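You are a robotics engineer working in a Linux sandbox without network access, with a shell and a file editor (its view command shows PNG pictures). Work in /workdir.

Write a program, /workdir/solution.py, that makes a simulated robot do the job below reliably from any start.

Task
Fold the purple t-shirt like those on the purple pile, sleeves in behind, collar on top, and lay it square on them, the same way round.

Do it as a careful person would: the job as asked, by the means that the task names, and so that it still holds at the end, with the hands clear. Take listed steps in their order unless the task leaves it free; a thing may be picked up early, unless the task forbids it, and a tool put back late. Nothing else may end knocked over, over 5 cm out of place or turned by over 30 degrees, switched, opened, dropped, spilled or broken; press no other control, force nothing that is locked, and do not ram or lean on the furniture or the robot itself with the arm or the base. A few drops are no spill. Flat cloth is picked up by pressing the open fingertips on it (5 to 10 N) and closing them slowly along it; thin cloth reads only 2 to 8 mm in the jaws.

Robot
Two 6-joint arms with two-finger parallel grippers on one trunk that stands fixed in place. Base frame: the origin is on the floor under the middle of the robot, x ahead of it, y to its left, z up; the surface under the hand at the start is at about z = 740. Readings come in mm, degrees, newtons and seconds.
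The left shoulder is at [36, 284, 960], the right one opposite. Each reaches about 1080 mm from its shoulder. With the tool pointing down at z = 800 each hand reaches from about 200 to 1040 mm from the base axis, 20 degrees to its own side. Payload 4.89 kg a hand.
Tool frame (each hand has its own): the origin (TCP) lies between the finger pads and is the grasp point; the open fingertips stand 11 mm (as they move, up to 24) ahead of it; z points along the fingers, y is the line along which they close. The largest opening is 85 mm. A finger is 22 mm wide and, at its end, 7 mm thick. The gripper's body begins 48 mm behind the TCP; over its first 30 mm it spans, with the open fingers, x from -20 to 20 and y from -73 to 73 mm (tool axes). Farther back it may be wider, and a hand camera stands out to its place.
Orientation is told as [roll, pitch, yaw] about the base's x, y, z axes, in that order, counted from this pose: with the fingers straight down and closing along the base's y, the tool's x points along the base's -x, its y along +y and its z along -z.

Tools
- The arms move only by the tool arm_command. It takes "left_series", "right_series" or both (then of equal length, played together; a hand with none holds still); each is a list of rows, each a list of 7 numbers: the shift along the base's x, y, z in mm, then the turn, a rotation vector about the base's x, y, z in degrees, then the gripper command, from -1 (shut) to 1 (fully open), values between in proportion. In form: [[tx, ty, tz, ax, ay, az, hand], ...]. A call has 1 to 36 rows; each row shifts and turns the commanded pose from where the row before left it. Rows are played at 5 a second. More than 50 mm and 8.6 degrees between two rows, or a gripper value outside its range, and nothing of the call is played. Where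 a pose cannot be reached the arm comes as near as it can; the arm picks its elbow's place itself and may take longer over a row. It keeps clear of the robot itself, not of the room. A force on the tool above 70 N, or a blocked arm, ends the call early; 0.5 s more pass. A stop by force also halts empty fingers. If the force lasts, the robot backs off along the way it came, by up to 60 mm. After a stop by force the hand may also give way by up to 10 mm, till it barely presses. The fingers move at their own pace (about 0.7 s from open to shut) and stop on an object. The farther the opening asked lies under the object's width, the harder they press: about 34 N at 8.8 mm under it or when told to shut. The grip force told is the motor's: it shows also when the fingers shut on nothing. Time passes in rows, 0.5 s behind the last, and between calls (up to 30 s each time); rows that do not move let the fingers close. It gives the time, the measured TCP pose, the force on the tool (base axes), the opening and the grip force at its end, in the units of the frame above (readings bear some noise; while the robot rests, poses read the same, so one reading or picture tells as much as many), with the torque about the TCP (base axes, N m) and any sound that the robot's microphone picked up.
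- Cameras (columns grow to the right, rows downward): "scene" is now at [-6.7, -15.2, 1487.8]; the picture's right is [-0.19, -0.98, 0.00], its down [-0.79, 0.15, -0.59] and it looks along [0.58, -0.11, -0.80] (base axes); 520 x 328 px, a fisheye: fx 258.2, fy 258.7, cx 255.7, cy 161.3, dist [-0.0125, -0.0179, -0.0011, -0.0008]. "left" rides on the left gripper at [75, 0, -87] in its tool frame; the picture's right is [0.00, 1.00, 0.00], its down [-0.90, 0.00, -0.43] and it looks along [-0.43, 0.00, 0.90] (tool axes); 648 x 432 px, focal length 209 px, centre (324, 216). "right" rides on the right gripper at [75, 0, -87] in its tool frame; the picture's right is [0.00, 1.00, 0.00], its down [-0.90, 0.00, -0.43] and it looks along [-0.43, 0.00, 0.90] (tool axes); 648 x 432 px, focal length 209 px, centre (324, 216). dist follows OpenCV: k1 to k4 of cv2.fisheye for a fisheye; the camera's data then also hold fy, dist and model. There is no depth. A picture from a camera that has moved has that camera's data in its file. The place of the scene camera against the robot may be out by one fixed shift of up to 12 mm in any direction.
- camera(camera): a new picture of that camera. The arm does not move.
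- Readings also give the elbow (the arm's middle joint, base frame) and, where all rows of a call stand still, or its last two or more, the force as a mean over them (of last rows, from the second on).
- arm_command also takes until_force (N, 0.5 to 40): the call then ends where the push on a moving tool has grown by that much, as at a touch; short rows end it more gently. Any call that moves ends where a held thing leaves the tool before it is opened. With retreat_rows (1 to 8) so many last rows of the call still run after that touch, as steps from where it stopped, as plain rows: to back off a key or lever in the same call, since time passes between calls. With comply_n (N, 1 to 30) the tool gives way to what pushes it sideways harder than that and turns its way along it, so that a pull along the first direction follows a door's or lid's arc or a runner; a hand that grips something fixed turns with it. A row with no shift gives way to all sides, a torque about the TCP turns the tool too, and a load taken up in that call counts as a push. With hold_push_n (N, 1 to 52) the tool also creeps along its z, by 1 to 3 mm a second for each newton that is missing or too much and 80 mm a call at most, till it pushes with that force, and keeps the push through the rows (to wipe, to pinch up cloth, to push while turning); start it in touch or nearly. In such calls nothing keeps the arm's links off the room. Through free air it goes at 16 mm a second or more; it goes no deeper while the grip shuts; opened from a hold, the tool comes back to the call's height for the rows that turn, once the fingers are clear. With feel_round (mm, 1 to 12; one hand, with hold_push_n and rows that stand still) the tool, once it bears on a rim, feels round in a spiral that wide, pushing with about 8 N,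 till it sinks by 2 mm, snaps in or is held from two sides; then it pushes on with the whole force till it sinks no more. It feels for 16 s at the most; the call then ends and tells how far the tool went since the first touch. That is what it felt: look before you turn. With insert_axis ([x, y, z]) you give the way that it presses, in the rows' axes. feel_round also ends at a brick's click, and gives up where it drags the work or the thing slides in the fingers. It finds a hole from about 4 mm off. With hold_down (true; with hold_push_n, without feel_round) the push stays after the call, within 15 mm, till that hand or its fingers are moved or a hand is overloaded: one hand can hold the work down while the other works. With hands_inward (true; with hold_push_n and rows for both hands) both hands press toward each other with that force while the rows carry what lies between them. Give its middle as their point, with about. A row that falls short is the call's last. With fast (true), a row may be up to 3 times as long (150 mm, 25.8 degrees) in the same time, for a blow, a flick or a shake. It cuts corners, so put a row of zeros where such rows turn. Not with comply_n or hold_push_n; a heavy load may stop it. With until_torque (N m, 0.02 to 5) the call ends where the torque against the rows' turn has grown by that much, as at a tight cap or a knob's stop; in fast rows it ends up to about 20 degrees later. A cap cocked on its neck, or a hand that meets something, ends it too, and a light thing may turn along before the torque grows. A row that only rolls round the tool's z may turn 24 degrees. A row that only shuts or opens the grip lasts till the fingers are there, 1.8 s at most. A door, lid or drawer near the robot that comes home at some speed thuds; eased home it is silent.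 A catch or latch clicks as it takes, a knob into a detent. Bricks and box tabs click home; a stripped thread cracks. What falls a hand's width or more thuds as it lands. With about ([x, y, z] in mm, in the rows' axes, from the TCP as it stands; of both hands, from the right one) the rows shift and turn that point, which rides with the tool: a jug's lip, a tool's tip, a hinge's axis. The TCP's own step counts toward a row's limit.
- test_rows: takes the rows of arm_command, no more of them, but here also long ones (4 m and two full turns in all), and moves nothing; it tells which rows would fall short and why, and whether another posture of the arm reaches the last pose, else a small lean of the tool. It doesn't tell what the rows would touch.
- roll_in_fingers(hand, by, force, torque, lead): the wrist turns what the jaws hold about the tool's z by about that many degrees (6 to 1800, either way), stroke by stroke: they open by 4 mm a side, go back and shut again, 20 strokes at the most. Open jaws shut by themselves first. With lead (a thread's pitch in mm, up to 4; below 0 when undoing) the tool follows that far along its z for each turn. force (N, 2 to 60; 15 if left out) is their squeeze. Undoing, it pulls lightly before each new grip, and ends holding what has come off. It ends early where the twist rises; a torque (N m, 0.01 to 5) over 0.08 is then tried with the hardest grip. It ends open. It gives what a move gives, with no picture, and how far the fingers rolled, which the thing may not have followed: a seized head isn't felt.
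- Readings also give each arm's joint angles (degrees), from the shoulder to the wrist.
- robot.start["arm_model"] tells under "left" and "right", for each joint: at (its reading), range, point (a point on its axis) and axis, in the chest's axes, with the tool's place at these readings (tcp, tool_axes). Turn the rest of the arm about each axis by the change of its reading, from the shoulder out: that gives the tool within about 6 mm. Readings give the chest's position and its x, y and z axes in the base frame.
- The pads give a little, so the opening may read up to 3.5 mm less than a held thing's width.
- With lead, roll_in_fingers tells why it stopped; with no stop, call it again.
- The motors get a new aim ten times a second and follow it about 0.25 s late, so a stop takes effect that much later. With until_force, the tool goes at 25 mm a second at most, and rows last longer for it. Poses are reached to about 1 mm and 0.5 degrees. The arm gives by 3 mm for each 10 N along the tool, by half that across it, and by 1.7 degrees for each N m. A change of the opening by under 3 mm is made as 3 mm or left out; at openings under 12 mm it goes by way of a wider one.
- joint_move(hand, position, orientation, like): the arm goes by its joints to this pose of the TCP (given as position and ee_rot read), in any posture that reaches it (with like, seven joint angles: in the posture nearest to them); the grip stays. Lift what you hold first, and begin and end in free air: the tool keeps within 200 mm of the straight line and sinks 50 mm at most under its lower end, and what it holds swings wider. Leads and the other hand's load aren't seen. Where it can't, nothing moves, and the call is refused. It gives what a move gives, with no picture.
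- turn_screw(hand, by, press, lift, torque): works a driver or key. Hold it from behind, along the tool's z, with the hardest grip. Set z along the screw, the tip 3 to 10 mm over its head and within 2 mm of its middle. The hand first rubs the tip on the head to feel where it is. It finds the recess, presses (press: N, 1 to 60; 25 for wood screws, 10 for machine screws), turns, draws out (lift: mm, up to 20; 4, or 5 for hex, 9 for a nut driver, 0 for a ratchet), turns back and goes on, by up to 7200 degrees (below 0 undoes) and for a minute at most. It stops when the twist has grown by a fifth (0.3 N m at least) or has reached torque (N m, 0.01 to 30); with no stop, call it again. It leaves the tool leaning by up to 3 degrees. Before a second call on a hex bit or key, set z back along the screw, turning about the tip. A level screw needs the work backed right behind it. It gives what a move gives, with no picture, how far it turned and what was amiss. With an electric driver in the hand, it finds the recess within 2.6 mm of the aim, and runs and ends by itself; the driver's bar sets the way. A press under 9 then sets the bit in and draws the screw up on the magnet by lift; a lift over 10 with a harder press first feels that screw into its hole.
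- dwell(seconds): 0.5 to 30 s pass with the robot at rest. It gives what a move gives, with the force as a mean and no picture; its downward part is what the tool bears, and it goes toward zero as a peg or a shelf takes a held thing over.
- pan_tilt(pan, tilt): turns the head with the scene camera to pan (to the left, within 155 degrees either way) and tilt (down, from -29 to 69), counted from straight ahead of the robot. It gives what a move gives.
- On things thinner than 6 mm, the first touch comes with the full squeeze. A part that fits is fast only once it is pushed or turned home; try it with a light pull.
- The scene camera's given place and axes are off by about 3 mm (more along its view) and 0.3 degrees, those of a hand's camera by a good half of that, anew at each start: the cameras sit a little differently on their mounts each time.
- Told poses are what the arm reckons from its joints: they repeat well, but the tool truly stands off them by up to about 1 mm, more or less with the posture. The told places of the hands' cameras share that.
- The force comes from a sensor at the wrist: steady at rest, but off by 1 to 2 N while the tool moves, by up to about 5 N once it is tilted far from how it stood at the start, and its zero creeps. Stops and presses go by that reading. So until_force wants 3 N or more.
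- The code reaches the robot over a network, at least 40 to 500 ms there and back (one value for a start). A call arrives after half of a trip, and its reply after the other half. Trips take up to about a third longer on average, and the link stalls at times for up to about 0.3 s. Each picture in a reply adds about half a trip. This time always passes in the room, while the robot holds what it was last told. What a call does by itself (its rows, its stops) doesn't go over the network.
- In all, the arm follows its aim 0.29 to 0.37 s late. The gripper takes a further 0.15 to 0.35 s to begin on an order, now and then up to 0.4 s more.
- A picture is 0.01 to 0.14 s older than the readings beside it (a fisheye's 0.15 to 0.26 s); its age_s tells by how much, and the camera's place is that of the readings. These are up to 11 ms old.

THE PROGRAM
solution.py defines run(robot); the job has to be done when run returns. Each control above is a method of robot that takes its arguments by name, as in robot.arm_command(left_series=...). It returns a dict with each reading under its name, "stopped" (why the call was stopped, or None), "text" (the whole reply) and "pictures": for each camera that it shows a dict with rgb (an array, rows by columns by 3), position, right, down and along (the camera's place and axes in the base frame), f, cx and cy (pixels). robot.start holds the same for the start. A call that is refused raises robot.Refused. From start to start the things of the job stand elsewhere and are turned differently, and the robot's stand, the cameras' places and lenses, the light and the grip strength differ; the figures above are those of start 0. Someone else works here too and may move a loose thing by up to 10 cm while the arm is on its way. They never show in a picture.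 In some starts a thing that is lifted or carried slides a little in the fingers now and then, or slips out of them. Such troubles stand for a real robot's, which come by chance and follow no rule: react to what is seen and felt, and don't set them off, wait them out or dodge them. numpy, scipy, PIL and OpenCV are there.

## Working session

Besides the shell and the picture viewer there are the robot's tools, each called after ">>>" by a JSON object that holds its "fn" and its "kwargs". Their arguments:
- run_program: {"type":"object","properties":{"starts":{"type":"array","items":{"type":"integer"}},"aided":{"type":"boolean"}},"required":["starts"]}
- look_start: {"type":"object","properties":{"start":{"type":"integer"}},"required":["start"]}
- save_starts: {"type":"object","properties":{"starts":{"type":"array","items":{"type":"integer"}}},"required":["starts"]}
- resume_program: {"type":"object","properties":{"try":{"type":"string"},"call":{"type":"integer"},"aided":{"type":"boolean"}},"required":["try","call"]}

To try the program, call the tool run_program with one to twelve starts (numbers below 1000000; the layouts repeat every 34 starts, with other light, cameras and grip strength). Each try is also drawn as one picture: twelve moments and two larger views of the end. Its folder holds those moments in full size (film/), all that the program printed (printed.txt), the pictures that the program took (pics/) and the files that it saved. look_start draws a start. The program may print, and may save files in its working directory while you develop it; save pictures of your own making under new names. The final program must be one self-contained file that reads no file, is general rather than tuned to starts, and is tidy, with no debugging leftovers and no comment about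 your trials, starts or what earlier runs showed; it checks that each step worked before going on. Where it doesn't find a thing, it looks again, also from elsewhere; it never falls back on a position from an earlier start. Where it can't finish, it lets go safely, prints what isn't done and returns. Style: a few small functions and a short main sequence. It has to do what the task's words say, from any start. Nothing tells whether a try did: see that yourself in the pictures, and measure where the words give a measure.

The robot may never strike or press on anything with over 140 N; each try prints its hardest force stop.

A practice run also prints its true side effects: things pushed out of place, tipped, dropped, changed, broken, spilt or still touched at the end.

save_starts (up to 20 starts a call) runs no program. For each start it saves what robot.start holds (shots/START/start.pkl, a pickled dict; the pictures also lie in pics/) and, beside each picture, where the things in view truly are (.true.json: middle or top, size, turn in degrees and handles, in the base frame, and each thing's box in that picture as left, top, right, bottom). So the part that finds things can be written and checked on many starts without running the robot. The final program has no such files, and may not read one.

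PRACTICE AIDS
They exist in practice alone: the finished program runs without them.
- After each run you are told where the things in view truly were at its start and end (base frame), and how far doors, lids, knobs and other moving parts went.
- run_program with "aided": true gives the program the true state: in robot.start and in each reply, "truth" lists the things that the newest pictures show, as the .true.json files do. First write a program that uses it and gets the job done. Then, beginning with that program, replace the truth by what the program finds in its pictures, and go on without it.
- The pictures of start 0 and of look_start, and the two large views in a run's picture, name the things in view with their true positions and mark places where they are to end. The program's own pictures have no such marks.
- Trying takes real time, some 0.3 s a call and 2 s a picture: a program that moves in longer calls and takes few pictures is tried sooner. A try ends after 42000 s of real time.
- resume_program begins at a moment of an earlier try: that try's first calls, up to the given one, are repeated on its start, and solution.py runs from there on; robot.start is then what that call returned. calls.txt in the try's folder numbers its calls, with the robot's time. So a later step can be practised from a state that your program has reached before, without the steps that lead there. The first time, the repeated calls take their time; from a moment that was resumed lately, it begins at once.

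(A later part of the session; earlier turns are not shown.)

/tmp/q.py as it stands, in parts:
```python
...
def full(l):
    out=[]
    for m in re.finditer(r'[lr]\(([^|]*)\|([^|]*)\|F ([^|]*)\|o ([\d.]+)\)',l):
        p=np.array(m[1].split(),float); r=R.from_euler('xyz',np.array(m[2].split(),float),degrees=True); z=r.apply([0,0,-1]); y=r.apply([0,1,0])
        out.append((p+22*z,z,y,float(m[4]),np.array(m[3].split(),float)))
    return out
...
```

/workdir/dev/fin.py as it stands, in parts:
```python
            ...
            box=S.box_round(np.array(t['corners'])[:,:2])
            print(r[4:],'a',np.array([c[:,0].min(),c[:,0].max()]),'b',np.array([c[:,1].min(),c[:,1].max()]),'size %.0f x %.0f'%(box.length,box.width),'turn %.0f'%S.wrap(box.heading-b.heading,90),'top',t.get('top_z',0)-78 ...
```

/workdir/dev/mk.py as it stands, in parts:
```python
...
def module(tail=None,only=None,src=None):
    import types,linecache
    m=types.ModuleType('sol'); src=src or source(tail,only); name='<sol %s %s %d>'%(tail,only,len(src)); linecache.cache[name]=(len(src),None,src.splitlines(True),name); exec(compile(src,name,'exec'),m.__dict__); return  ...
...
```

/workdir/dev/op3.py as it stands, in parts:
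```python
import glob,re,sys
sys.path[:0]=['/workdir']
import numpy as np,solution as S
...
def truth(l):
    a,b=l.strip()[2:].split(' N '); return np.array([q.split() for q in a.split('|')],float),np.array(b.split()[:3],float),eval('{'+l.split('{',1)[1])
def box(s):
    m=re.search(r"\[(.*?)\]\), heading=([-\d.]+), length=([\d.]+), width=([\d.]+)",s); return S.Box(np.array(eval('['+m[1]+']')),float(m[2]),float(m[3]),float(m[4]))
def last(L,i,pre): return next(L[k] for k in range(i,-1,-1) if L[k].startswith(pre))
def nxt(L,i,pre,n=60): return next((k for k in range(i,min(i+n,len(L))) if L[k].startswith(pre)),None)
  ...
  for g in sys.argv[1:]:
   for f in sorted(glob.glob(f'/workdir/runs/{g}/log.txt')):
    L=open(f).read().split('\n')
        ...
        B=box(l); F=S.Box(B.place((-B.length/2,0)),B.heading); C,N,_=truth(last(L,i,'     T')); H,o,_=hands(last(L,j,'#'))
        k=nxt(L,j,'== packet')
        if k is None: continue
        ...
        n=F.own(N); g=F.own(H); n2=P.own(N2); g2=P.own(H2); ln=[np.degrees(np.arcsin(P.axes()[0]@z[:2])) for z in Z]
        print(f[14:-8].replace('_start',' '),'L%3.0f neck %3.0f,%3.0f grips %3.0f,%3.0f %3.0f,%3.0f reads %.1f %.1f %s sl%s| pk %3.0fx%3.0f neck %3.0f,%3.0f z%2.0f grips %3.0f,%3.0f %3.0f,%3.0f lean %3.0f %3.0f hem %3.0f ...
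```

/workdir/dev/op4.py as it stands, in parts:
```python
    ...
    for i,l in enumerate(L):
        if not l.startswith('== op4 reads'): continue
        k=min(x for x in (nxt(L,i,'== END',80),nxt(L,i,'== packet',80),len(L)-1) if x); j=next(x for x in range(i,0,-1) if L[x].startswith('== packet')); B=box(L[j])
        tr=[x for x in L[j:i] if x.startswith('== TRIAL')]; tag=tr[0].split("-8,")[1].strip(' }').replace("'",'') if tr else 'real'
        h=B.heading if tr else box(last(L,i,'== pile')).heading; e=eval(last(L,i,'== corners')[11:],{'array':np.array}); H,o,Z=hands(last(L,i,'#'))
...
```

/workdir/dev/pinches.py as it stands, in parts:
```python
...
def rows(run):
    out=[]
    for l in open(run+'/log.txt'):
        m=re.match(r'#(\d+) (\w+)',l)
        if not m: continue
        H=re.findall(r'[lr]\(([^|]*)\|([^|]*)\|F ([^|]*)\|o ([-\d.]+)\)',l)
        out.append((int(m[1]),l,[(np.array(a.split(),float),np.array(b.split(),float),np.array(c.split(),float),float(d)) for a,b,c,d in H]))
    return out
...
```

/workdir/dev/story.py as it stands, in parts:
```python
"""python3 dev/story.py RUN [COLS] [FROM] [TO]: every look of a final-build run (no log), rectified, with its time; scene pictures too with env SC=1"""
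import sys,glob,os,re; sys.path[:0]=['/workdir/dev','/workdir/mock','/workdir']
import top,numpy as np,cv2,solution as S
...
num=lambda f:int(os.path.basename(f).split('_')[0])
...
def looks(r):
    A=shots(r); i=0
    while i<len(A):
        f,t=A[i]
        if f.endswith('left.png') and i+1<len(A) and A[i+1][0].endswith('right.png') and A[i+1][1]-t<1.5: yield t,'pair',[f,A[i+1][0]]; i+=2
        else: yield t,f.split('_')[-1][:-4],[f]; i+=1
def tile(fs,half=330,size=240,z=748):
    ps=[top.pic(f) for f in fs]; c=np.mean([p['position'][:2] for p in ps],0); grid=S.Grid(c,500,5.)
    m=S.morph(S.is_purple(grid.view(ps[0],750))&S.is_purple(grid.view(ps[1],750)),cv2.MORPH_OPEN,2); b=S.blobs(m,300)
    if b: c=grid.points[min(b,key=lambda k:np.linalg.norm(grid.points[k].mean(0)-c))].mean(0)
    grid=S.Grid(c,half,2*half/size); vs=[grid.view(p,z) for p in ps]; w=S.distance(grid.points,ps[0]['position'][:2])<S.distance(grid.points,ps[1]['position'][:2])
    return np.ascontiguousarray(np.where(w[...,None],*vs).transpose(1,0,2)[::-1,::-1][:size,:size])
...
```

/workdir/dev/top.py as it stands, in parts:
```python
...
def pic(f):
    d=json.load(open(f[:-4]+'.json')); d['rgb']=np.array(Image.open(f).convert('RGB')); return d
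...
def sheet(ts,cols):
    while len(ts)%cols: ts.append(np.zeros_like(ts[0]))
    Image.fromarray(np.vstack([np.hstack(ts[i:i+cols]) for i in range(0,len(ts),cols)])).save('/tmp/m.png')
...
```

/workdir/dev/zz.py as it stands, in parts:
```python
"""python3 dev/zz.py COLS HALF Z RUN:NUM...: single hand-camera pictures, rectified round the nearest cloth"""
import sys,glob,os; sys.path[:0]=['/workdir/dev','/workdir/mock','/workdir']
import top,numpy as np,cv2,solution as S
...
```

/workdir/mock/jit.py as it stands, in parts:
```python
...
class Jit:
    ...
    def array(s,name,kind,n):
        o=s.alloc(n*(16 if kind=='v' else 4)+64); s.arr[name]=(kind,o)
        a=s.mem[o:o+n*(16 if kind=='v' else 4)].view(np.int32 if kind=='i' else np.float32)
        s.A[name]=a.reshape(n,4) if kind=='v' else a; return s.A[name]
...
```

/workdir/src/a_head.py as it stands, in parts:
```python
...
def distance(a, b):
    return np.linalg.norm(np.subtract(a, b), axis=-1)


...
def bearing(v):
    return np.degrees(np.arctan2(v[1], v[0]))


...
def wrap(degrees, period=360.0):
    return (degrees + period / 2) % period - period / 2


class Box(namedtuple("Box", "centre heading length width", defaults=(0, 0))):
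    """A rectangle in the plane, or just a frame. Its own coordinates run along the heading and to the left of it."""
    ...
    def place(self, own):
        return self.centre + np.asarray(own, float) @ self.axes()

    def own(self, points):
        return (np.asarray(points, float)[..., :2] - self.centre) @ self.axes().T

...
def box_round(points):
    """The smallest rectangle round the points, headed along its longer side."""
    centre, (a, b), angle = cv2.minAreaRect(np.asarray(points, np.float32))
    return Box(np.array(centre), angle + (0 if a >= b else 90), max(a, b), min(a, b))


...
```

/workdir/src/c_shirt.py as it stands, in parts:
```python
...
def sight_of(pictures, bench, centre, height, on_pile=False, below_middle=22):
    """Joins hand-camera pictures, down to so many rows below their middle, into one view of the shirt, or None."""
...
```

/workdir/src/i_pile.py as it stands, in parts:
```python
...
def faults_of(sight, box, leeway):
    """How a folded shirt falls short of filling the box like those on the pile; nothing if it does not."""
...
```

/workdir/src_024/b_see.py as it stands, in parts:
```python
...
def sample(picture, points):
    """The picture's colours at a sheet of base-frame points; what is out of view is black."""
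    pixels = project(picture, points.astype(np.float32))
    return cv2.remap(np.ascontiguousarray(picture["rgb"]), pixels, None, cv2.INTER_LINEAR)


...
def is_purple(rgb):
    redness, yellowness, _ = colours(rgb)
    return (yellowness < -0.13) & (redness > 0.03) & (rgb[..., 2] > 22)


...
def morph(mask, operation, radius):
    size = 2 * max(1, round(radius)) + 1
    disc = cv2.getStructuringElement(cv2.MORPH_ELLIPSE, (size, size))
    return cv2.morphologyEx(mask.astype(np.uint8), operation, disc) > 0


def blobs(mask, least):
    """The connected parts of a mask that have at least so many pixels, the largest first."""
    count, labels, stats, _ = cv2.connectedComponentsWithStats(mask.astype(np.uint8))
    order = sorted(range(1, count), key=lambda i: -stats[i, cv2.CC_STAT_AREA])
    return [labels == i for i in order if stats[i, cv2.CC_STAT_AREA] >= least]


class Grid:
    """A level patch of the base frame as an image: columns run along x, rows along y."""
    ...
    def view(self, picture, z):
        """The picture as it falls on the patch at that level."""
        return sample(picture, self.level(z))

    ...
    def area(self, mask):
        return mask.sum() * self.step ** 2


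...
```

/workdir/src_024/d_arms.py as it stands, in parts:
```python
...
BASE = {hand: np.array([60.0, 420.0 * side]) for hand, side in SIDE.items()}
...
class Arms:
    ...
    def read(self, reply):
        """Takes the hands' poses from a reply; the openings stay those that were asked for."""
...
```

View /tmp/m.png

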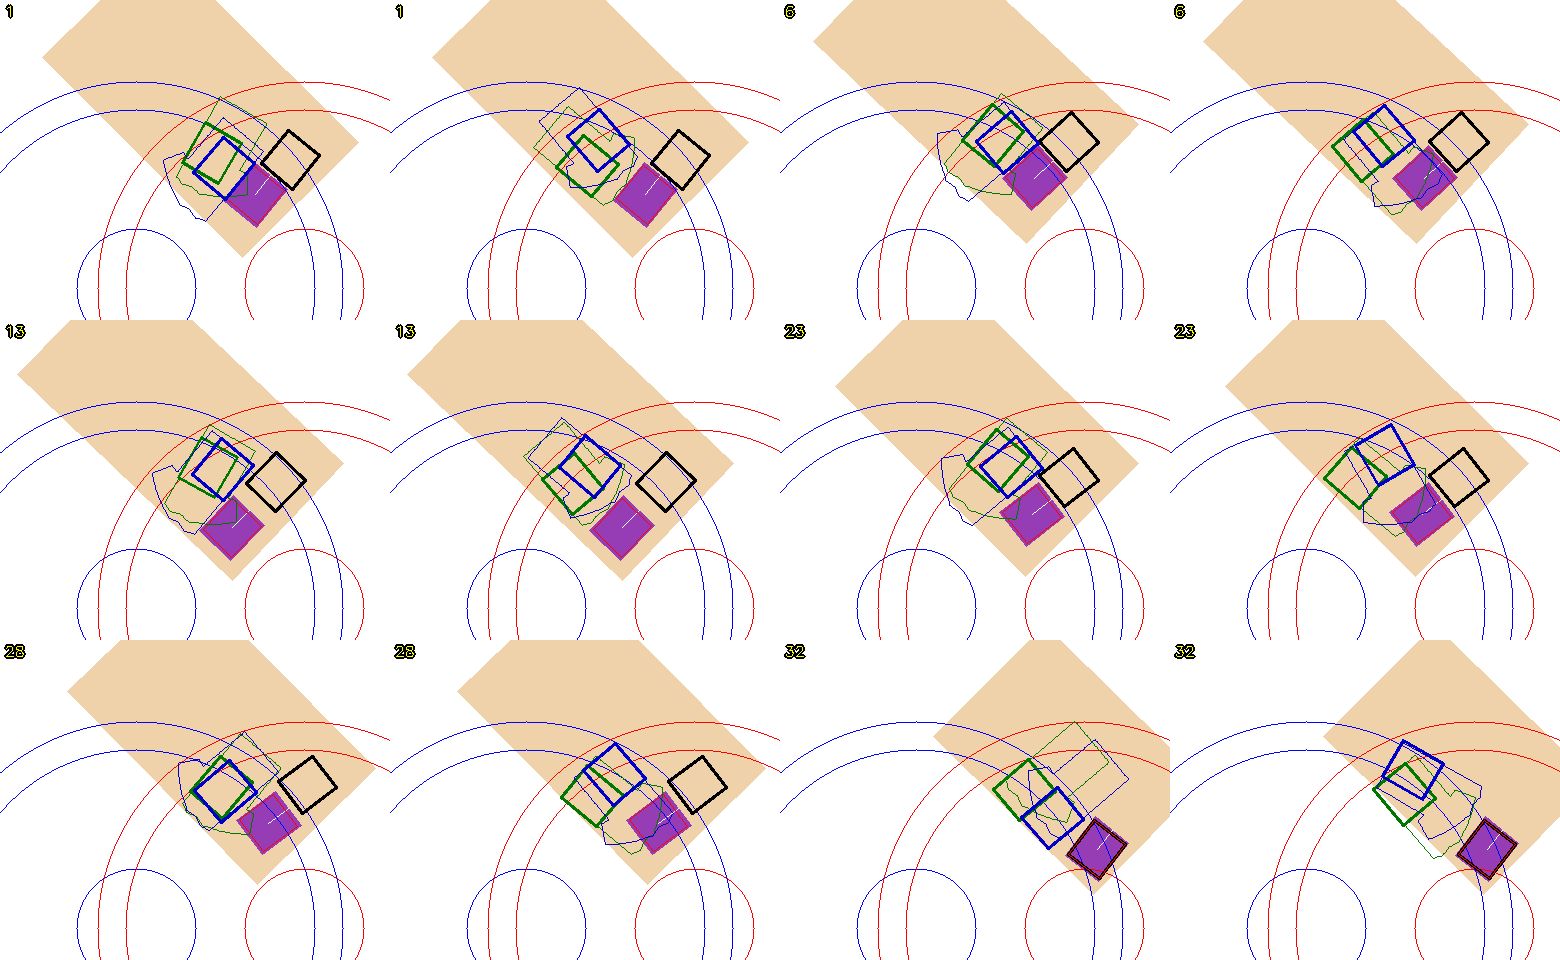

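```bash
cd /workdir; cat dev/op3.py | head -40; cat > /tmp/slant.py <<'EOF'
import sys,glob,re; sys.path[:0]=['/workdir/dev','/workdir']
from op3 import *
from scipy.spatial.transform import Rotation as R
def poses(l):
    out=[]
    for m in re.finditer(r'[lr]\(([^|]*)\|([^|]*)\|',l):
        out.append((np.array(m.group(1).split(),float),R.from_euler('xyz',np.array(m.group(2).split(),float),degrees=True)))
    return out
for g in sys.argv[1:]:
 for f in sorted(glob.glob(f'/workdir/runs/{g}/log.txt')):
    L=open(f).read().split('\n')
    for i,l in enumerate(L):
        if not l.startswith('== op4 reads'): continue
        try:
            k=min(x for x in (nxt(L,i,'== END',80),nxt(L,i,'== packet',80),len(L)-1) if x); j=next(x for x in range(i,0,-1) if L[x].startswith('== packet')); B=box(L[j])
            tr=[x for x in L[j:i] if x.startswith('== TRIAL')]
            P=poses(last(L,i,'#')); sl=[s*S.wrap(S.bearing(r.apply([0,1,0]))-B.heading,180) for (p,r),s in zip(P,(1,-1))]
            reach=[S.distance(p[:2],S.BASE[h]) for (p,r),h in zip(P,S.HANDS)]
            n=next(x for x in range(i,k) if L[x].startswith('     T')); C,N,t=truth(L[n]); c=np.array(t['corners']); lo=c[np.argsort(c[:,2])[:2]]; lo=lo[np.argsort(-B.own(lo)[:,1])]
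            pile=B if tr else box(last(L,i,'== pile')); C,N,t=truth(last(L,k,'     T')); c=pile.own(np.array(t['corners'])); fo=c[np.argsort(c[:,0])[:2]]; fo=fo[np.argsort(-fo[:,1])]
            print(f[14:-8].replace('_start',' '),'trial' if tr else 'real ','head %4.0f'%S.wrap(B.heading),'slant %3.0f %3.0f'%tuple(sl),'reach %4.0f %4.0f'%tuple(reach),'tilt %3.0f'%(lo[0,2]-lo[1,2]),'fold mid %4.0f skew %3.0f'%(fo[:,1].mean(),fo[0,0]-fo[1,0]),'top %2.0f'%(t['top_z']-(740 if tr else 781)),L[k][:50] if not tr else '')
        except Exception as e: print(f,'?',repr(e))
EOF
python3 /tmp/slant.py '023*' '024*' | sort -k7,7n
```

```text
import glob,re,sys
sys.path[:0]=['/workdir']
import numpy as np,solution as S
from scipy.spatial.transform import Rotation as R
def hands(l):
    P=re.findall(r'[lr]\((.*?)\|(.*?)\|F.*?\|o ([-\d.]+)\)',l)
    return [np.array(p.split(),float)+22*R.from_euler('xyz',np.array(r.split(),float),degrees=True).apply([0,0,-1]) for p,r,_ in P],[float(o) for *_,o in P],[R.from_euler('xyz',np.array(r.split(),float),degrees=True).apply([0,0,-1]) for _,r,_ in P]
def truth(l):
    a,b=l.strip()[2:].split(' N '); return np.array([q.split() for q in a.split('|')],float),np.array(b.split()[:3],float),eval('{'+l.split('{',1)[1])
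def box(s):
    m=re.search(r"\[(.*?)\]\), heading=([-\d.]+), length=([\d.]+), width=([\d.]+)",s); return S.Box(np.array(eval('['+m[1]+']')),float(m[2]),float(m[3]),float(m[4]))
def last(L,i,pre): return next(L[k] for k in range(i,-1,-1) if L[k].startswith(pre))
def nxt(L,i,pre,n=60): return next((k for k in range(i,min(i+n,len(L))) if L[k].startswith(pre)),None)
if __name__=='__main__':
  for g in sys.argv[1:]:
   for f in sorted(glob.glob(f'/workdir/runs/{g}/log.txt')):
    L=open(f).read().split('\n')
    for i,l in enumerate(L):
        if not l.startswith('== strip'): continue
        j=nxt(L,i+1,'==')
        if j is None or not L[j].startswith('== slide'): continue
        B=box(l); F=S.Box(B.place((-B.length/2,0)),B.heading); C,N,_=truth(last(L,i,'     T')); H,o,_=hands(last(L,j,'#'))
        k=nxt(L,j,'== packet')
        if k is None: continue
        P=box(L[k]); C2,N2,D=truth(last(L,k,'     T')); r=next(m for m in range(j+1,k) if L[m].startswith('#') and len(hands(L[m])[1])==2 and min(hands(L[m])[1])>15); H2,_,Z=hands(L[r]); fl=last(L,k,'== faults') if any(x.startswith('== faults') for x in L[j:k]) else ''
        n=F.own(N); g=F.own(H); n2=P.own(N2); g2=P.own(H2); ln=[np.degrees(np.arcsin(P.axes()[0]@z[:2])) for z in Z]
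        print(f[14:-8].replace('_start',' '),'L%3.0f neck %3.0f,%3.0f grips %3.0f,%3.0f %3.0f,%3.0f reads %.1f %.1f %s sl%s| pk %3.0fx%3.0f neck %3.0f,%3.0f z%2.0f grips %3.0f,%3.0f %3.0f,%3.0f lean %3.0f %3.0f hem %3.0f %3.0f top %2.0f'%(B.length,*n,*g.ravel(),*o,L[j].split()[-1][0],L[j].split()[2].ljust(3),P.length,P.width,*n2,N2[2]-740,*g2.ravel(),*ln,*P.own(C2[:2])[:,0],D['top_z']-740),re.sub(r' +',' ',fl[11:]).replace('creases','c'))
023 250 real  head   50 slant  -1 -18 reach  532  902 tilt  19 fold mid    7 skew  13 top 40 == END []
023 250 trial head   50 slant   0   1 reach  529  894 tilt  15 fold mid    2 skew  13 top 41 
023 251 real  head   43 slant   0 -50 reach  666  976 tilt -20 fold mid    1 skew  -7 top 46 == END []
023 252 real  head   55 slant  -0 -11 reach  610  913 tilt  14 fold mid    8 skew  26 top 41 == END []
023 252 trial head   57 slant  -0 -10 reach  609  918 tilt  25 fold mid    6 skew  16 top 39 
023 252 trial head   59 slant   0 -13 reach  614  925 tilt  26 fold mid    2 skew  11 top 41 
023 254 real  head   72 slant  -0 -51 reach  442 1014 tilt -25 fold mid  -14 skew -13 top 54 == END []
023 255 real  head  -26 slant   0  -0 reach  853  782 tilt   7 fold mid    6 skew   3 top 32 == END []
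023 255 trial head  -22 slant   0  -0 reach  830  775 tilt   4 fold mid   16 skew  19 top 32 
023 255 trial head  -24 slant  -0   0 reach  847  782 tilt   2 fold mid    1 skew  -6 top 35 
023 256 real  head   53 slant   0   1 reach  537  878 tilt   6 fold mid   -3 skew   1 top 36 == END []
023 256 trial head   46 slant   0  -0 reach  589  821 tilt -19 fold mid   -6 skew -20 top 41 
023 258 real  head   62 slant   0  -7 reach  515  904 tilt   2 fold mid    1 skew   2 top 38 == END []
023 258 trial head   62 slant   0  -8 reach  513  904 tilt   3 fold mid    2 skew   2 top 38 
023 258 trial head   63 slant   0 -10 reach  515  913 tilt  -6 fold mid    5 skew   6 top 37 
023 259 real  head   54 slant   0 -25 reach  549  933 tilt   2 fold mid    8 skew  10 top 39 == END []
023 260 real  head  -27 slant  -0  -1 reach  854  759 tilt   7 fold mid    5 skew  -3 top 38 == END []
023 261 trial head   29 slant  -0 -42 reach  855  962 tilt   0 fold mid    7 skew  15 top 68 
023 254 trial head   69 slant   1 -11 reach  422  914 tilt   8 fold mid   -9 skew -20 top 47 
023 259 real  head   51 slant   1 -20 reach  537  911 tilt   6 fold mid    9 skew   7 top 39 == END []
023 259 trial head   51 slant   1 -19 reach  538  909 tilt  25 fold mid    2 skew   2 top 37 
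023 250 trial head   48 slant  25  25 reach  531  894 tilt  47 fold mid   -6 skew   0 top 42 
023 253 trial head   45 slant  25  25 reach  637  890 tilt -22 fold mid   -2 skew  -8 top 38 
023 254 trial head   72 slant  25 -15 reach  424  935 tilt  21 fold mid    2 skew -12 top 39 
023 256 trial head   49 slant  25  25 reach  577  802 tilt  -6 fold mid    1 skew -16 top 42 
023 259 trial head   53 slant  25  49 reach  527  900 tilt  17 fold mid   -0 skew   8 top 38 
023 260 trial head  -27 slant  25  25 reach  848  753 tilt  10 fold mid    3 skew  -4 top 34 
024 272 real  head  -13 slant  25  24 reach  813  747 tilt -12 fold mid   -4 skew  -8 top 29 == END []
024 273 real  head   55 slant  25 -18 reach  617  930 tilt  -6 fold mid    5 skew  -1 top 38 == END []
024 288 real  head   73 slant  25 -19 reach  414  943 tilt  -2 fold mid    3 skew  -4 top 36 == END []
024 298 real  head  -11 slant  25  25 reach  746  819 tilt -37 fold mid   14 skew  17 top 37 == END []
024 298 real  head  -13 slant  25  25 reach  754  820 tilt   3 fold mid    2 skew  -3 top 38 == END []
024 301 real  head   59 slant  25 -11 reach  549  913 tilt -19 fold mid    7 skew   7 top 37 == END ['a part sticks out']
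024 302 real  head   65 slant  25  25 reach  398  868 tilt  12 fold mid   -2 skew   0 top 35 == END []
024 302 real  head  -28 slant  25  26 reach  762  719 tilt  13 fold mid   -8 skew   0 top 41 == END []
024 300 real  head  -41 slant  85  25 reach  979  818 tilt  33 fold mid   14 skew  16 top 49 == END ['a part sticks out']
024 338 real  head  -49 slant  90  25 reach  997  716 tilt  46 fold mid   14 skew  12 top 42 == END []
```

```bash
cd /workdir; cat runs/025_start405/printed.txt | head -20; cat > /tmp/pks.py <<'EOF'
import sys,glob,os; sys.path[:0]=['/workdir/dev','/workdir/mock','/workdir','/tmp']
import top,numpy as np,cv2,mk
from story import looks,num
S=mk.module(); msgs=[]; S.say=lambda *a:msgs.append(' '.join(map(str,a)))
np.set_printoptions(suppress=True,precision=0,legacy='1.25')
ts=[]
for r in sys.argv[1:]:
    for t,k,fs in looks(r):
        if k!='pair': continue
        ps=[top.pic(f) for f in fs]
        if ps[0]['position'][2]<1150: continue
        c=np.mean([p['position'][:2] for p in ps],0); grid=S.Grid(c,500,5.)
        m=S.morph(S.is_purple(grid.view(ps[0],754))&S.is_purple(grid.view(ps[1],754)),cv2.MORPH_OPEN,2); b=S.blobs(S.morph(m,cv2.MORPH_CLOSE,3),300)
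        if not b: continue
        b=min(b,key=lambda k:np.linalg.norm(grid.points[k].mean(0)-c))
        if not 25000<grid.area(b)<60000: continue
        c=grid.points[b].mean(0)
        s=S.sight_of(ps,type('B',(),dict(pile=S.Box(np.array([5000.,0]),0,1,1),table=S.Box(c,0,330,330))),c,14)
        if not s or not s.chest: continue
        box=s.box(S.box_round(s.outline).heading+round(S.wrap(s.chest.heading-S.box_round(s.outline).heading)/90)*90,*S.PACKET_SIZE); msgs.clear(); f=S.faults_of(s,box,1)
        print(r[9:],'t%4.0f #%d'%(t,num(fs[0])),'%.0f x %.0f'%box[2:],msgs,f)
        g=S.Grid((0,0),150,300/280); P=np.dstack([box.place(g.points),np.full(g.points.shape[:2],754)]); v=np.ascontiguousarray(S.sample(ps[int(S.distance(ps[1]['position'][:2],c)<S.distance(ps[0]['position'][:2],c))],P).transpose(1,0,2)[::-1,::-1][:280,:280])
        cv2.putText(v,'%s %.0f'%(r[9:],t),(3,14),0,0.5,(0,0,0),2); ts.append(v)
top.sheet(ts,7)
EOF
rm -f /tmp/m.png; python3 /tmp/pks.py 025_start405 025_start402 025_start406 025_start403 025_start401
```

```text
Trying again at 153 s: the shirt is not folded square
Trying again at 434 s: the shirt is not folded square
Trying again at 659 s: the shirt is not folded square
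405 t 153 #75 209 x 204 ['faults: moon [-42.  -4.] turn 1 out 16 creases 0.022'] ['its collar is out of place']
405 t 159 #81 208 x 205 ['faults: moon [-44.  -2.] turn 16 out 15 creases 0.013'] ['its collar is out of place']
405 t 434 #199 220 x 209 ['faults: moon [-30. -10.] turn -5 out 17 creases 0.037'] ['its collar is out of place']
405 t 442 #206 220 x 209 ['faults: moon [-31. -10.] turn 4 out 17 creases 0.044'] ['its collar is out of place']
405 t 659 #294 221 x 228 ['faults: moon [-36. -17.] turn -5 out 13 creases 0.009'] ['its collar is out of place']
405 t 665 #300 220 x 229 ['faults: moon [-37. -14.] turn 13 out 13 creases 0.008'] ['its collar is out of place']
405 t 855 #373 231 x 218 ['faults: moon [-42. -11.] turn -1 out 12 creases 0.026'] []
405 t 896 #391 210 x 242 ['faults: moon [ 26. -35.] turn 46 out 10 creases 0.019'] ['its collar is out of place', 'it lies askew']
402 t 215 #100 240 x 215 ['faults: moon [-41.  12.] turn -1 out 11 creases 0.016'] []
402 t 288 #132 234 x 225 ['faults: moon [-32.   5.] turn 5 out 19 creases 0.097'] ['a part sticks out']
402 t 562 #248 227 x 210 ['faults: moon [-51.  -8.] turn 9 out 15 creases 0.024'] []
402 t 637 #277 228 x 218 ['faults: moon [-37. -17.] turn 8 out 13 creases 0.13'] []
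402 t1436 #556 223 x 219 ['faults: moon [-47. -30.] turn -1 out 19 creases 0.081'] ['a part sticks out']
402 t1480 #574 234 x 228 ['faults: moon [-30. -23.] turn 11 out 6 creases 0.184'] ['its collar is out of place']
406 t 189 #89 217 x 227 ['faults: moon [-27.  19.] turn -6 out 19 creases 0.023'] ['its collar is out of place', 'a part sticks out']
406 t 196 #95 217 x 227 ['faults: moon [-27.  20.] turn -5 out 20 creases 0.039'] ['its collar is out of place', 'a part sticks out']
406 t 324 #151 217 x 215 ['faults: moon [-25.   9.] turn -3 out 29 creases 0.025'] ['its collar is out of place', 'a part sticks out']
406 t 331 #158 217 x 215 ['faults: moon [-25.  10.] turn -3 out 29 creases 0.029'] ['its collar is out of place', 'a part sticks out']
406 t 929 #391 218 x 208 ['faults: moon [-30.   1.] turn 0 out 17 creases 0.02'] ['its collar is out of place']
406 t 936 #397 219 x 208 ['faults: moon [-30.   2.] turn -3 out 17 creases 0.023'] ['its collar is out of place']
406 t1308 #529 203 x 206 ['faults: moon [-53.   9.] turn -14 out 7 creases 0.041'] []
406 t1350 #547 233 x 207 ['faults: moon [-55.  -1.] turn -2 out 7 creases 0.154'] []
403 t 247 #125 233 x 212 ['faults: moon [-45.   8.] turn -7 out 11 creases 0.01'] []
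403 t 290 #147 249 x 216 ['faults: moon [-41.  -5.] turn 8 out 8 creases 0.031'] []
401 t 297 #133 212 x 215 ['faults: moon [-52.  18.] turn -13 out 5 creases 0.097'] []
401 t 342 #154 248 x 214 ['faults: moon [-53.   9.] turn 0 out 12 creases 0.098'] []
```

View /tmp/m.png

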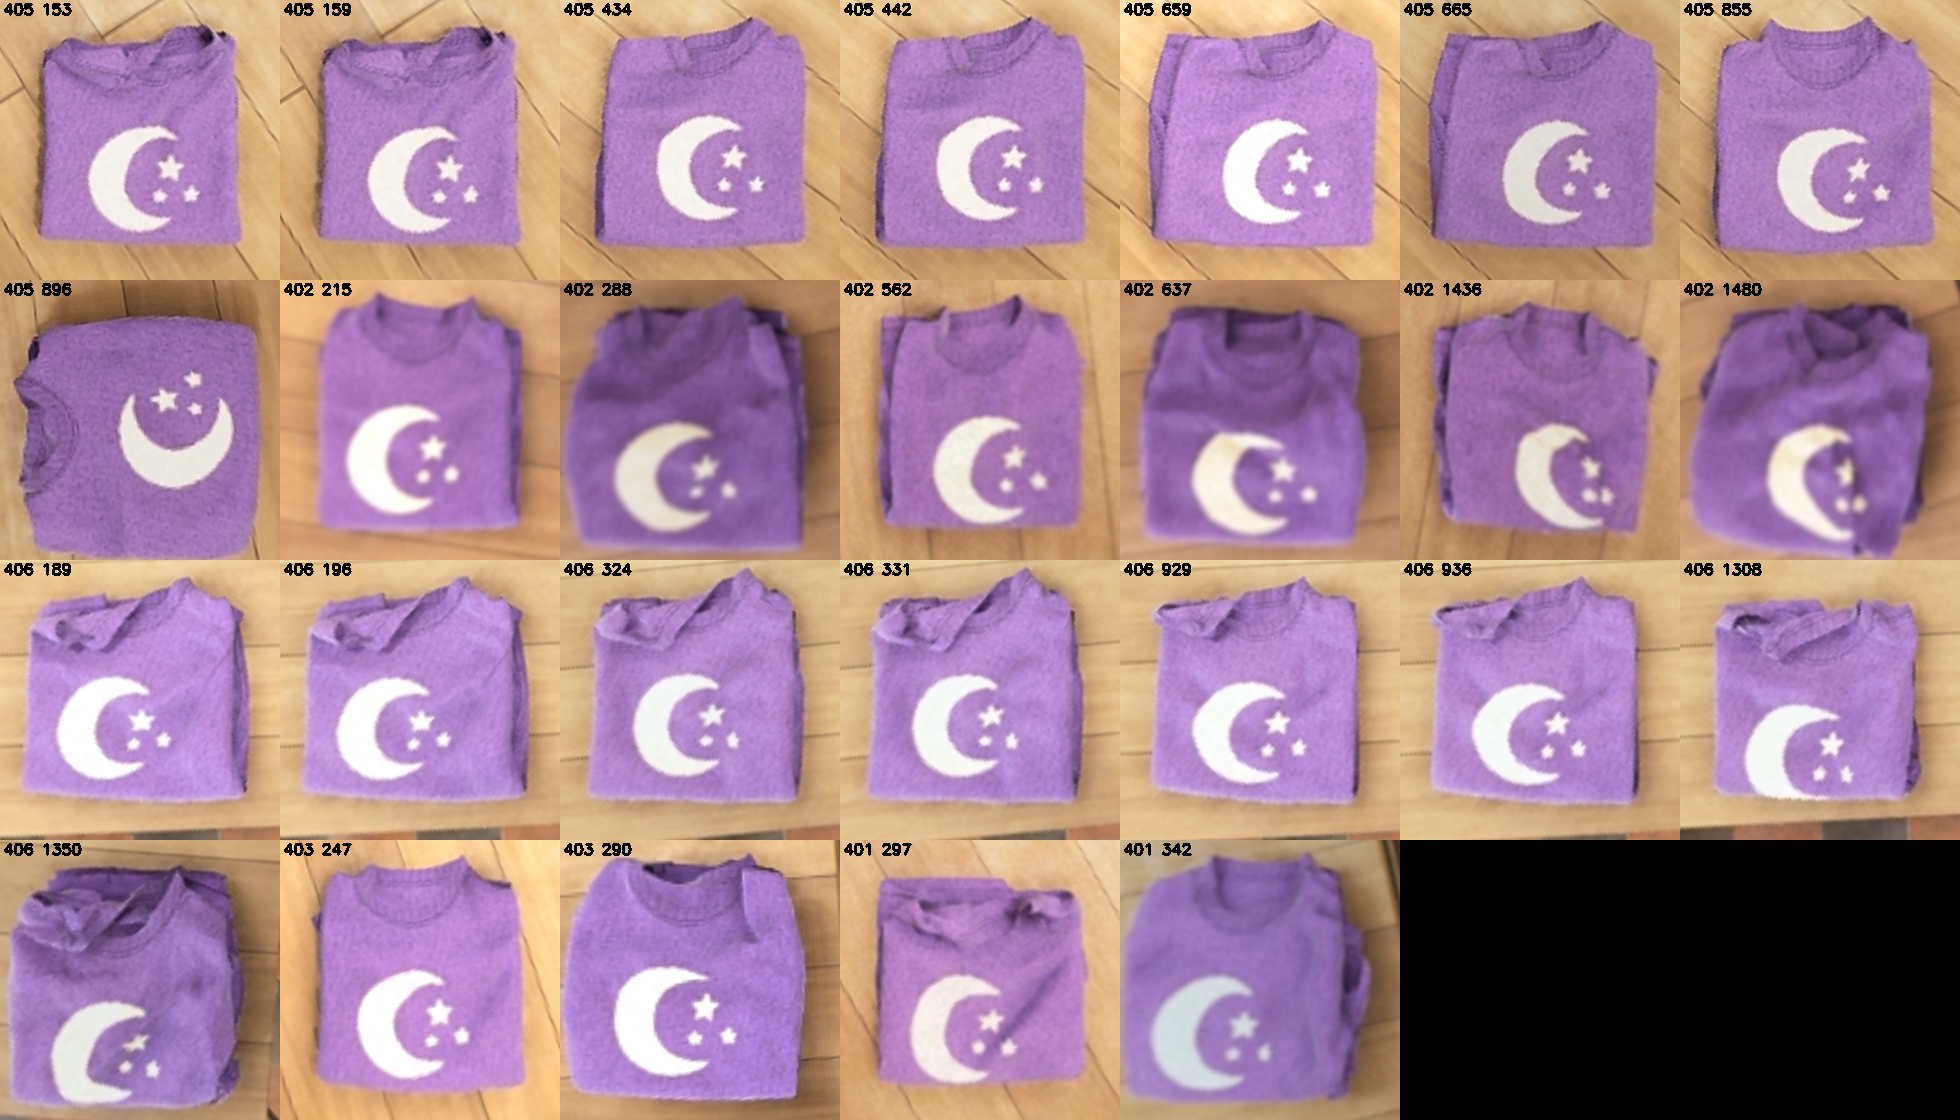

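```bash
cd /workdir; python3 dev/op3.py '022*' '023*' '024*' | cut -c1-230; head -30 runs/025_start405/calls.txt; sed -n '/ 14[0-9]\.[0-9] /p;/ 15[0-3]\.[0-9] /p' runs/025_start405/calls.txt
```

```text
022 240 L464 neck 463, -2 grips 441,-83 429, 85 reads 4.0 7.2 r sl150| pk 230x215 neck 117,  1 z 2 grips  84, 84  69,-80 lean -25  -6 hem 108  94 top 41 moon [-54. 24.] turn -9 out 8 c 0.069
022 241 L461 neck 461,  2 grips 433,-80 426, 81 reads 7.0 4.8 r sl225| pk 231x215 neck 112,  2 z 2 grips  69, 85  60,-72 lean  -8 -25 hem  95  80 top 33 moon [-45. 12.] turn -4 out 14 c 0.006
022 242 L467 neck 462,  2 grips 434,-87 432, 83 reads 4.4 6.3 r sl150| pk 224x220 neck 117, -6 z 5 grips  78, 84  70,-81 lean -25 -13 hem 108 109 top 47 moon [-46. 15.] turn -4 out 12 c 0.054
022 242 L446 neck 446, -2 grips 414,-86 409, 88 reads 5.2 4.1 l sl0  | pk 222x224 neck 110, -3 z 4 grips  61, 83  60,-87 lean -25 -25 hem 113 106 top 49 moon [-48. -7.] turn 1 out 12 c 0.09
022 243 L465 neck 463,  8 grips 441,-78 435, 77 reads 4.8 4.5 r sl150| pk 241x203 neck 119, -7 z 2 grips  66, 82  58,-70 lean -25  -2 hem  89 101 top 41 moon [-47. -6.] turn -5 out 11 c 0.021
022 244 L466 neck 464,  8 grips 444,-86 428, 82 reads 6.5 6.5 r sl150| pk 228x214 neck 114, -9 z 5 grips  81, 86  66,-80 lean   0 -25 hem  97 102 top 36 moon [-51. 11.] turn -6 out 9 c 0.0
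022 245 L463 neck 463,  1 grips 431,-84 431, 81 reads 5.2 5.2 r sl150| pk 230x223 neck 112, -2 z 4 grips  65, 86  65,-74 lean -25   9 hem  94  94 top 35 moon [-50. 7.] turn -4 out 10 c 0.011
022 246 L464 neck 461,  4 grips 435,-82 425, 80 reads 3.2 6.5 r sl0  | pk 228x215 neck 116,-17 z 2 grips  76, 78  64,-79 lean -23 -18 hem  95 100 top 43 moon [-45. 18.] turn 0 out 11 c 0.016
022 247 L455 neck 455,  6 grips 421,-80 425, 81 reads 5.1 4.5 r sl150| pk 224x212 neck 114, -9 z 2 grips  59, 77  59,-79 lean -25   1 hem  93  98 top 44 moon [-56. 7.] turn -7 out 7 c 0.041
022 248 L457 neck 456,  9 grips 432,-81 419, 81 reads 4.5 6.4 r sl150| pk 217x214 neck 113, -5 z13 grips  83, 83  60,-76 lean -24  -2 hem 115 111 top 50 moon [-65. 17.] turn 19 out 7 c 0.038
022 249 L452 neck 453,  6 grips 425,-77 417, 81 reads 4.4 6.7 r sl150| pk 213x207 neck 117, -9 z 2 grips  71, 75  52,-77 lean -25 -12 hem 101  96 top 46 moon [-60. 23.] turn -9 out 12 c 0.026
023 250 L463 neck 464, -7 grips 438,-82 429, 74 reads 4.0 7.7 r sl225| pk 231x212 neck 117,  4 z 2 grips  70, 83  63,-70 lean -25  -4 hem  92  92 top 43 moon [-53. 17.] turn -1 out 10 c 0.018
023 251 L464 neck 461, -5 grips 440,-86 428, 83 reads 8.4 6.8 r sl150| pk 230x211 neck 119,  7 z 2 grips  79, 89  59,-77 lean -24  15 hem  95  92 top 46 moon [-45. 1.] turn -2 out 11 c 0.034
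023 252 L454 neck 454, -9 grips 425,-83 429, 81 reads 4.4 6.7 r sl225| pk 226x211 neck 115, 11 z 2 grips  68, 80  47,-78 lean -25  -1 hem 107  85 top 44 moon [-47. 17.] turn -11 out 15 c 0.006
023 253 L448 neck 448,  2 grips 415,-77 415, 85 reads 6.8 5.2 l sl225| pk 229x203 neck 115,  1 z 2 grips  56, 75  59,-79 lean -25  -6 hem  98  81 top 41 moon [-44. -13.] turn -6 out 12 c 0.028
023 253 L459 neck 461,  5 grips 422,-80 431, 76 reads 5.7 5.2 r sl150| pk 202x205 neck  31,-14 z25 grips  68, 83  75,-71 lean -25   4 hem 102 102 top 63 moon [-29. 0.] turn 3 out 6 c 0.083
023 254 L459 neck 460, -9 grips 433,-82 418, 82 reads 5.1 6.8 r sl225| pk 220x216 neck 119,  9 z14 grips  80, 84  56,-75 lean -24   2 hem 100 104 top 52 moon [-56. 16.] turn 0 out 15 c 0.044
023 254 L457 neck 458, -4 grips 428,-82 423, 79 reads 6.5 5.5 r sl150| pk 236x211 neck 120,  8 z 2 grips  63, 85  56,-72 lean -25  20 hem  95  84 top 44 moon [-54. 3.] turn 2 out 11 c 0.028
023 255 L455 neck 455,-10 grips 429,-83 430, 75 reads 4.1 5.1 r sl0  | pk 228x207 neck 108, 11 z 2 grips  64, 79  52,-75 lean -13 -25 hem  82  88 top 35 moon [-43. 12.] turn 0 out 12 c 0.178
023 256 L466 neck 462, -5 grips 425,-87 437, 89 reads 5.2 4.0 l sl225| pk 222x211 neck 114,  6 z 3 grips  62, 85  73,-84 lean -25 -15 hem 103  85 top 42 moon [-54. -4.] turn 10 out 16 c 0.066
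023 256 L459 neck 455, -1 grips 429,-85 427, 79 reads 4.4 5.2 r sl150| pk 222x203 neck 111,  6 z 4 grips  77, 86  69,-75 lean -25  -8 hem 110 100 top 40 moon [-52. 9.] turn 4 out 11 c 0.009
023 258 L449 neck 449, -4 grips 418,-87 409, 81 reads 7.6 4.8 r sl225| pk 224x222 neck 115,  5 z 2 grips  75, 86  60,-76 lean -25  -1 hem  93  96 top 42 moon [-53. 17.] turn -3 out 9 c 0.055
023 259 L461 neck 457, -6 grips 430,-82 426, 75 reads 4.2 6.8 r sl150| pk 227x211 neck 118,  3 z 2 grips  73, 82  67,-72 lean -25   1 hem  84 102 top 40 moon [-62. 8.] turn 8 out 5 c 0.075
023 259 L457 neck 453,  6 grips 428,-88 421, 85 reads 4.6 4.6 r sl150| pk 227x219 neck 118, -8 z 3 grips  80, 88  64,-81 lean -25   1 hem 101 113 top 43 moon [-54. 5.] turn 5 out 8 c 0.042
023 260 L465 neck 463,-11 grips 441,-80 435, 77 reads 5.5 5.5 r sl0  | pk 227x213 neck 114, 13 z 2 grips  76, 78  65,-76 lean -11 -25 hem 105  95 top 53 moon [-41. 18.] turn -5 out 11 c 0.122
023 261 L455 neck 452, -5 grips 419,-83 434, 85 reads 4.8 8.0 l sl0  | pk 218x223 neck  43, -4 z30 grips  63, 79  73,-84 lean -18  16 hem 104  93 top 62 moon [-24. -10.] turn 0 out 8 c 0.093
023 261 L457 neck 457,-11 grips 422,-89 431, 78 reads 3.5 3.8 r sl150| pk 205x207 neck  49,  3 z44 grips  70, 84  72,-76 lean -25   8 hem 110 101 top 65 moon [-39. 7.] turn -1 out 4 c 0.16
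024 272 L463 neck 461, -4 grips 434,-84 432, 88 reads 4.9 8.8 l sl0  | pk 237x222 neck 121,  6 z 2 grips  65, 83  70,-86 lean -21 -25 hem  97  88 top 39 moon [-39. -7.] turn 1 out 11 c 0.046
024 273 L452 neck 456,  1 grips 424,-85 413, 77 reads 5.5 8.0 r sl150| pk 226x204 neck 114, -1 z 2 grips  64, 86  41,-73 lean -25  -1 hem  99  93 top 44 moon [-54. 1.] turn -5 out 9 c 0.237
024 288 L464 neck 464, -7 grips 439,-82 431, 80 reads 3.5 4.8 r sl225| pk 234x210 neck 115,  7 z 2 grips  62, 81  52,-77 lean -25  -0 hem  92  87 top 35 moon [-48. 8.] turn -3 out 9 c 0.088
024 291 L450 neck 451, -7 grips 421,-79 425, 82 reads 4.8 4.8 l sl300| pk 212x221 neck  23,  6 z25 grips  58, 80  65,-75 lean -25  22 hem 104  95 top 69 moon [-28. -18.] turn 3 out 6 c 0.13
024 298 L459 neck 459, -6 grips 431,-84 427, 80 reads 6.5 4.4 r sl0  | pk 214x206 neck 108,  6 z 3 grips  73, 83  51,-76 lean -25 -25 hem 117  97 top 43 moon [-53. 3.] turn 2 out 11 c 0.04
024 298 L462 neck 459, -6 grips 442,-81 431, 78 reads 4.1 6.0 r sl0  | pk 221x218 neck 109,  8 z 4 grips  86, 76  57,-78 lean -25 -25 hem 100  93 top 45 moon [-39. 29.] turn -5 out 9 c 0.068
024 300 L461 neck 461, -4 grips 430,-87 413, 86 reads 5.1 6.5 r sl150| pk 231x217 neck 120, -0 z 2 grips  61, 86  51,-84 lean  14 -25 hem  95 110 top 35 moon [-42. 12.] turn -7 out 9 c 0.011
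024 301 L464 neck 462, -0 grips 435,-84 424, 86 reads 3.6 6.7 r sl150| pk 235x229 neck 118, -3 z 3 grips  77, 81  56,-82 lean -26  -1 hem 104  79 top 47 moon [-52. 19.] turn -6 out 7 c 0.07
024 301 L471 neck 470, -4 grips 434,-81 445, 80 reads 4.3 6.0 l sl225| pk 234x213 neck 117, -8 z 2 grips  55, 79  66,-78 lean -25  -3 hem 106  82 top 45 moon [-55. -9.] turn -3 out 7 c 0.03
024 302 L459 neck 456,-11 grips 433,-85 423, 79 reads 3.2 4.9 r sl75 | pk 223x209 neck 111, 13 z 2 grips  81, 78  61,-79 lean -25 -10 hem  89  97 top 46 moon [-45. 17.] turn -3 out 16 c 0.023
024 302 L459 neck 460,-10 grips 431,-84 418, 82 reads 4.9 4.9 r sl0  | pk 219x221 neck 113,  4 z10 grips  76, 82  62,-80 lean -25 -25 hem 110  96 top 48 moon [-43. 26.] turn -4 out 8 c 0.02
024 305 L469 neck 471,  3 grips 433,-87 428, 86 reads 4.0 4.8 l sl0  | pk 209x228 neck  65,-21 z20 grips  77, 81  68,-88 lean -25 -25 hem  97 106 top 55 moon [-43. -19.] turn -5 out 7 c 0.077
024 305 L449 neck 452,-18 grips 419,-80 416, 85 reads 6.7 5.1 l sl150| pk 219x244 neck 106, 14 z 7 grips  75, 77  72,-84 lean -25   5 hem 108  91 top 47 moon [-34. -30.] turn 8 out 6 c 0.061
024 338 L449 neck 448, -9 grips 418,-87 410, 81 reads 4.9 5.9 r sl300| pk 222x216 neck 106, 19 z 2 grips  58, 88  55,-79 lean  18 -25 hem  74  80 top 35 moon [-41. 17.] turn -1 out 9 c 0.033
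1 1.1 s pan_tilt
2 1.3 s camera
3 3.7 s arm_command
4 6.9 s arm_command
5 7.1 s camera
6 16.9 s camera
7 21.1 s arm_command
8 21.2 s camera
9 21.5 s camera
10 27.6 s arm_command
11 34.0 s arm_command
12 38.9 s arm_command
13 42.0 s arm_command
14 42.2 s camera
15 49.2 s arm_command
16 50.8 s arm_command
17 52.2 s arm_command
18 55.2 s arm_command
19 55.4 s camera
20 55.6 s camera
21 59.7 s arm_command
22 66.1 s arm_command
23 69.7 s arm_command
24 71.5 s arm_command
25 71.7 s camera
26 79.6 s arm_command
27 81.2 s arm_command
28 82.5 s arm_command
29 85.8 s arm_command
30 86.0 s camera
49 140.5 s arm_command
50 144.1 s arm_command
51 144.2 s camera
52 144.5 s camera
53 146.9 s arm_command
54 148.3 s arm_command
55 150.1 s arm_command
56 153.1 s arm_command
57 153.2 s camera
58 153.5 s camera
```

```bash
cd /workdir; awk '$2>160 && $2<200' runs/025_start406/calls.txt | tr '\n' ';'; echo; cat runs/025_start406/printed.txt; ls runs/025_start406 runs/026_start409; cat dev/top.py | head -30
```

```text
53 161.3 s arm_command;54 163.6 s arm_command;55 165.4 s arm_command;56 167.6 s arm_command;57 167.7 s camera;58 168.0 s camera;59 171.9 s arm_command;60 175.3 s arm_command;61 179.5 s arm_command;62 179.7 s camera;63 179.9 s camera;64 182.5 s arm_command;65 184.1 s arm_command;66 186.1 s arm_command;67 188.9 s arm_command;68 189.1 s camera;69 189.4 s camera;70 191.5 s arm_command;71 192.9 s arm_command;72 193.1 s camera;73 195.4 s arm_command;74 195.5 s camera;75 195.8 s camera;76 199.9 s arm_command;
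Trying again at 189 s: the shirt is not folded square
Trying again at 324 s: the shirt is not folded square
Trying again at 422 s: the hands were stopped on their way to the cloth
Trying again at 476 s: the cloth slipped
Trying again at 716 s: the open side does not lie flat
Trying again at 928 s: the shirt is not folded square
Trying again at 1070 s: the cloth slipped, or a hand was stopped
runs/025_start406:
calls.txt
film
film.png
pics
printed.txt
solution.py

runs/026_start409:
calls.txt
film
film.png
printed.txt
solution.py
"""top views of a run: python3 dev/top.py RUN  -> /tmp/m.png (each hand-camera look, rectified)"""
import sys,glob,json,os,re,numpy as np,cv2
from PIL import Image
sys.path.insert(0,'/workdir'); import solution as S
def pic(f):
    d=json.load(open(f[:-4]+'.json')); d['rgb']=np.array(Image.open(f).convert('RGB')); return d
def tiles(run,half=300,step=1.5,last=None):
    fs=sorted(glob.glob(f'/workdir/runs/{run}/pics/*_left.png')); out=[]
    for f in fs[-last:] if last else fs:
        n=int(os.path.basename(f)[:3]); g=f.replace('%03d_left'%n,'%03d_right'%(n+1))
        if not os.path.exists(g): continue
        ps=[pic(f),pic(g)]
        c=np.mean([p['position'][:2] for p in ps],0)
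        grid=S.Grid(c,500,5.); m=S.morph(S.is_purple(grid.view(ps[0],750))&S.is_purple(grid.view(ps[1],750)),cv2.MORPH_OPEN,2)
        b=S.blobs(m,50)
        if b: c=grid.points[min(b,key=lambda k:np.linalg.norm(grid.points[k].mean(0)-c))].mean(0)
        grid=S.Grid(c,half,step); z=790 if f==fs[-1] and len(sys.argv)>3 else 748
        vs=[grid.view(p,z) for p in ps]; w=np.linalg.norm(grid.points-ps[0]['position'][:2],axis=-1)<np.linalg.norm(grid.points-ps[1]['position'][:2],axis=-1)
        v=np.where(w[...,None],vs[0],vs[1]); v=np.ascontiguousarray(v.transpose(1,0,2)[::-1,::-1])
        cv2.putText(v,f'{run} {n}',(4,14),0,0.45,(255,255,255),1); out.append(v)
    return out
def sheet(ts,cols):
    while len(ts)%cols: ts.append(np.zeros_like(ts[0]))
    Image.fromarray(np.vstack([np.hstack(ts[i:i+cols]) for i in range(0,len(ts),cols)])).save('/tmp/m.png')
if __name__=='__main__':
    sheet(tiles(sys.argv[1],step=1.2),3)
```

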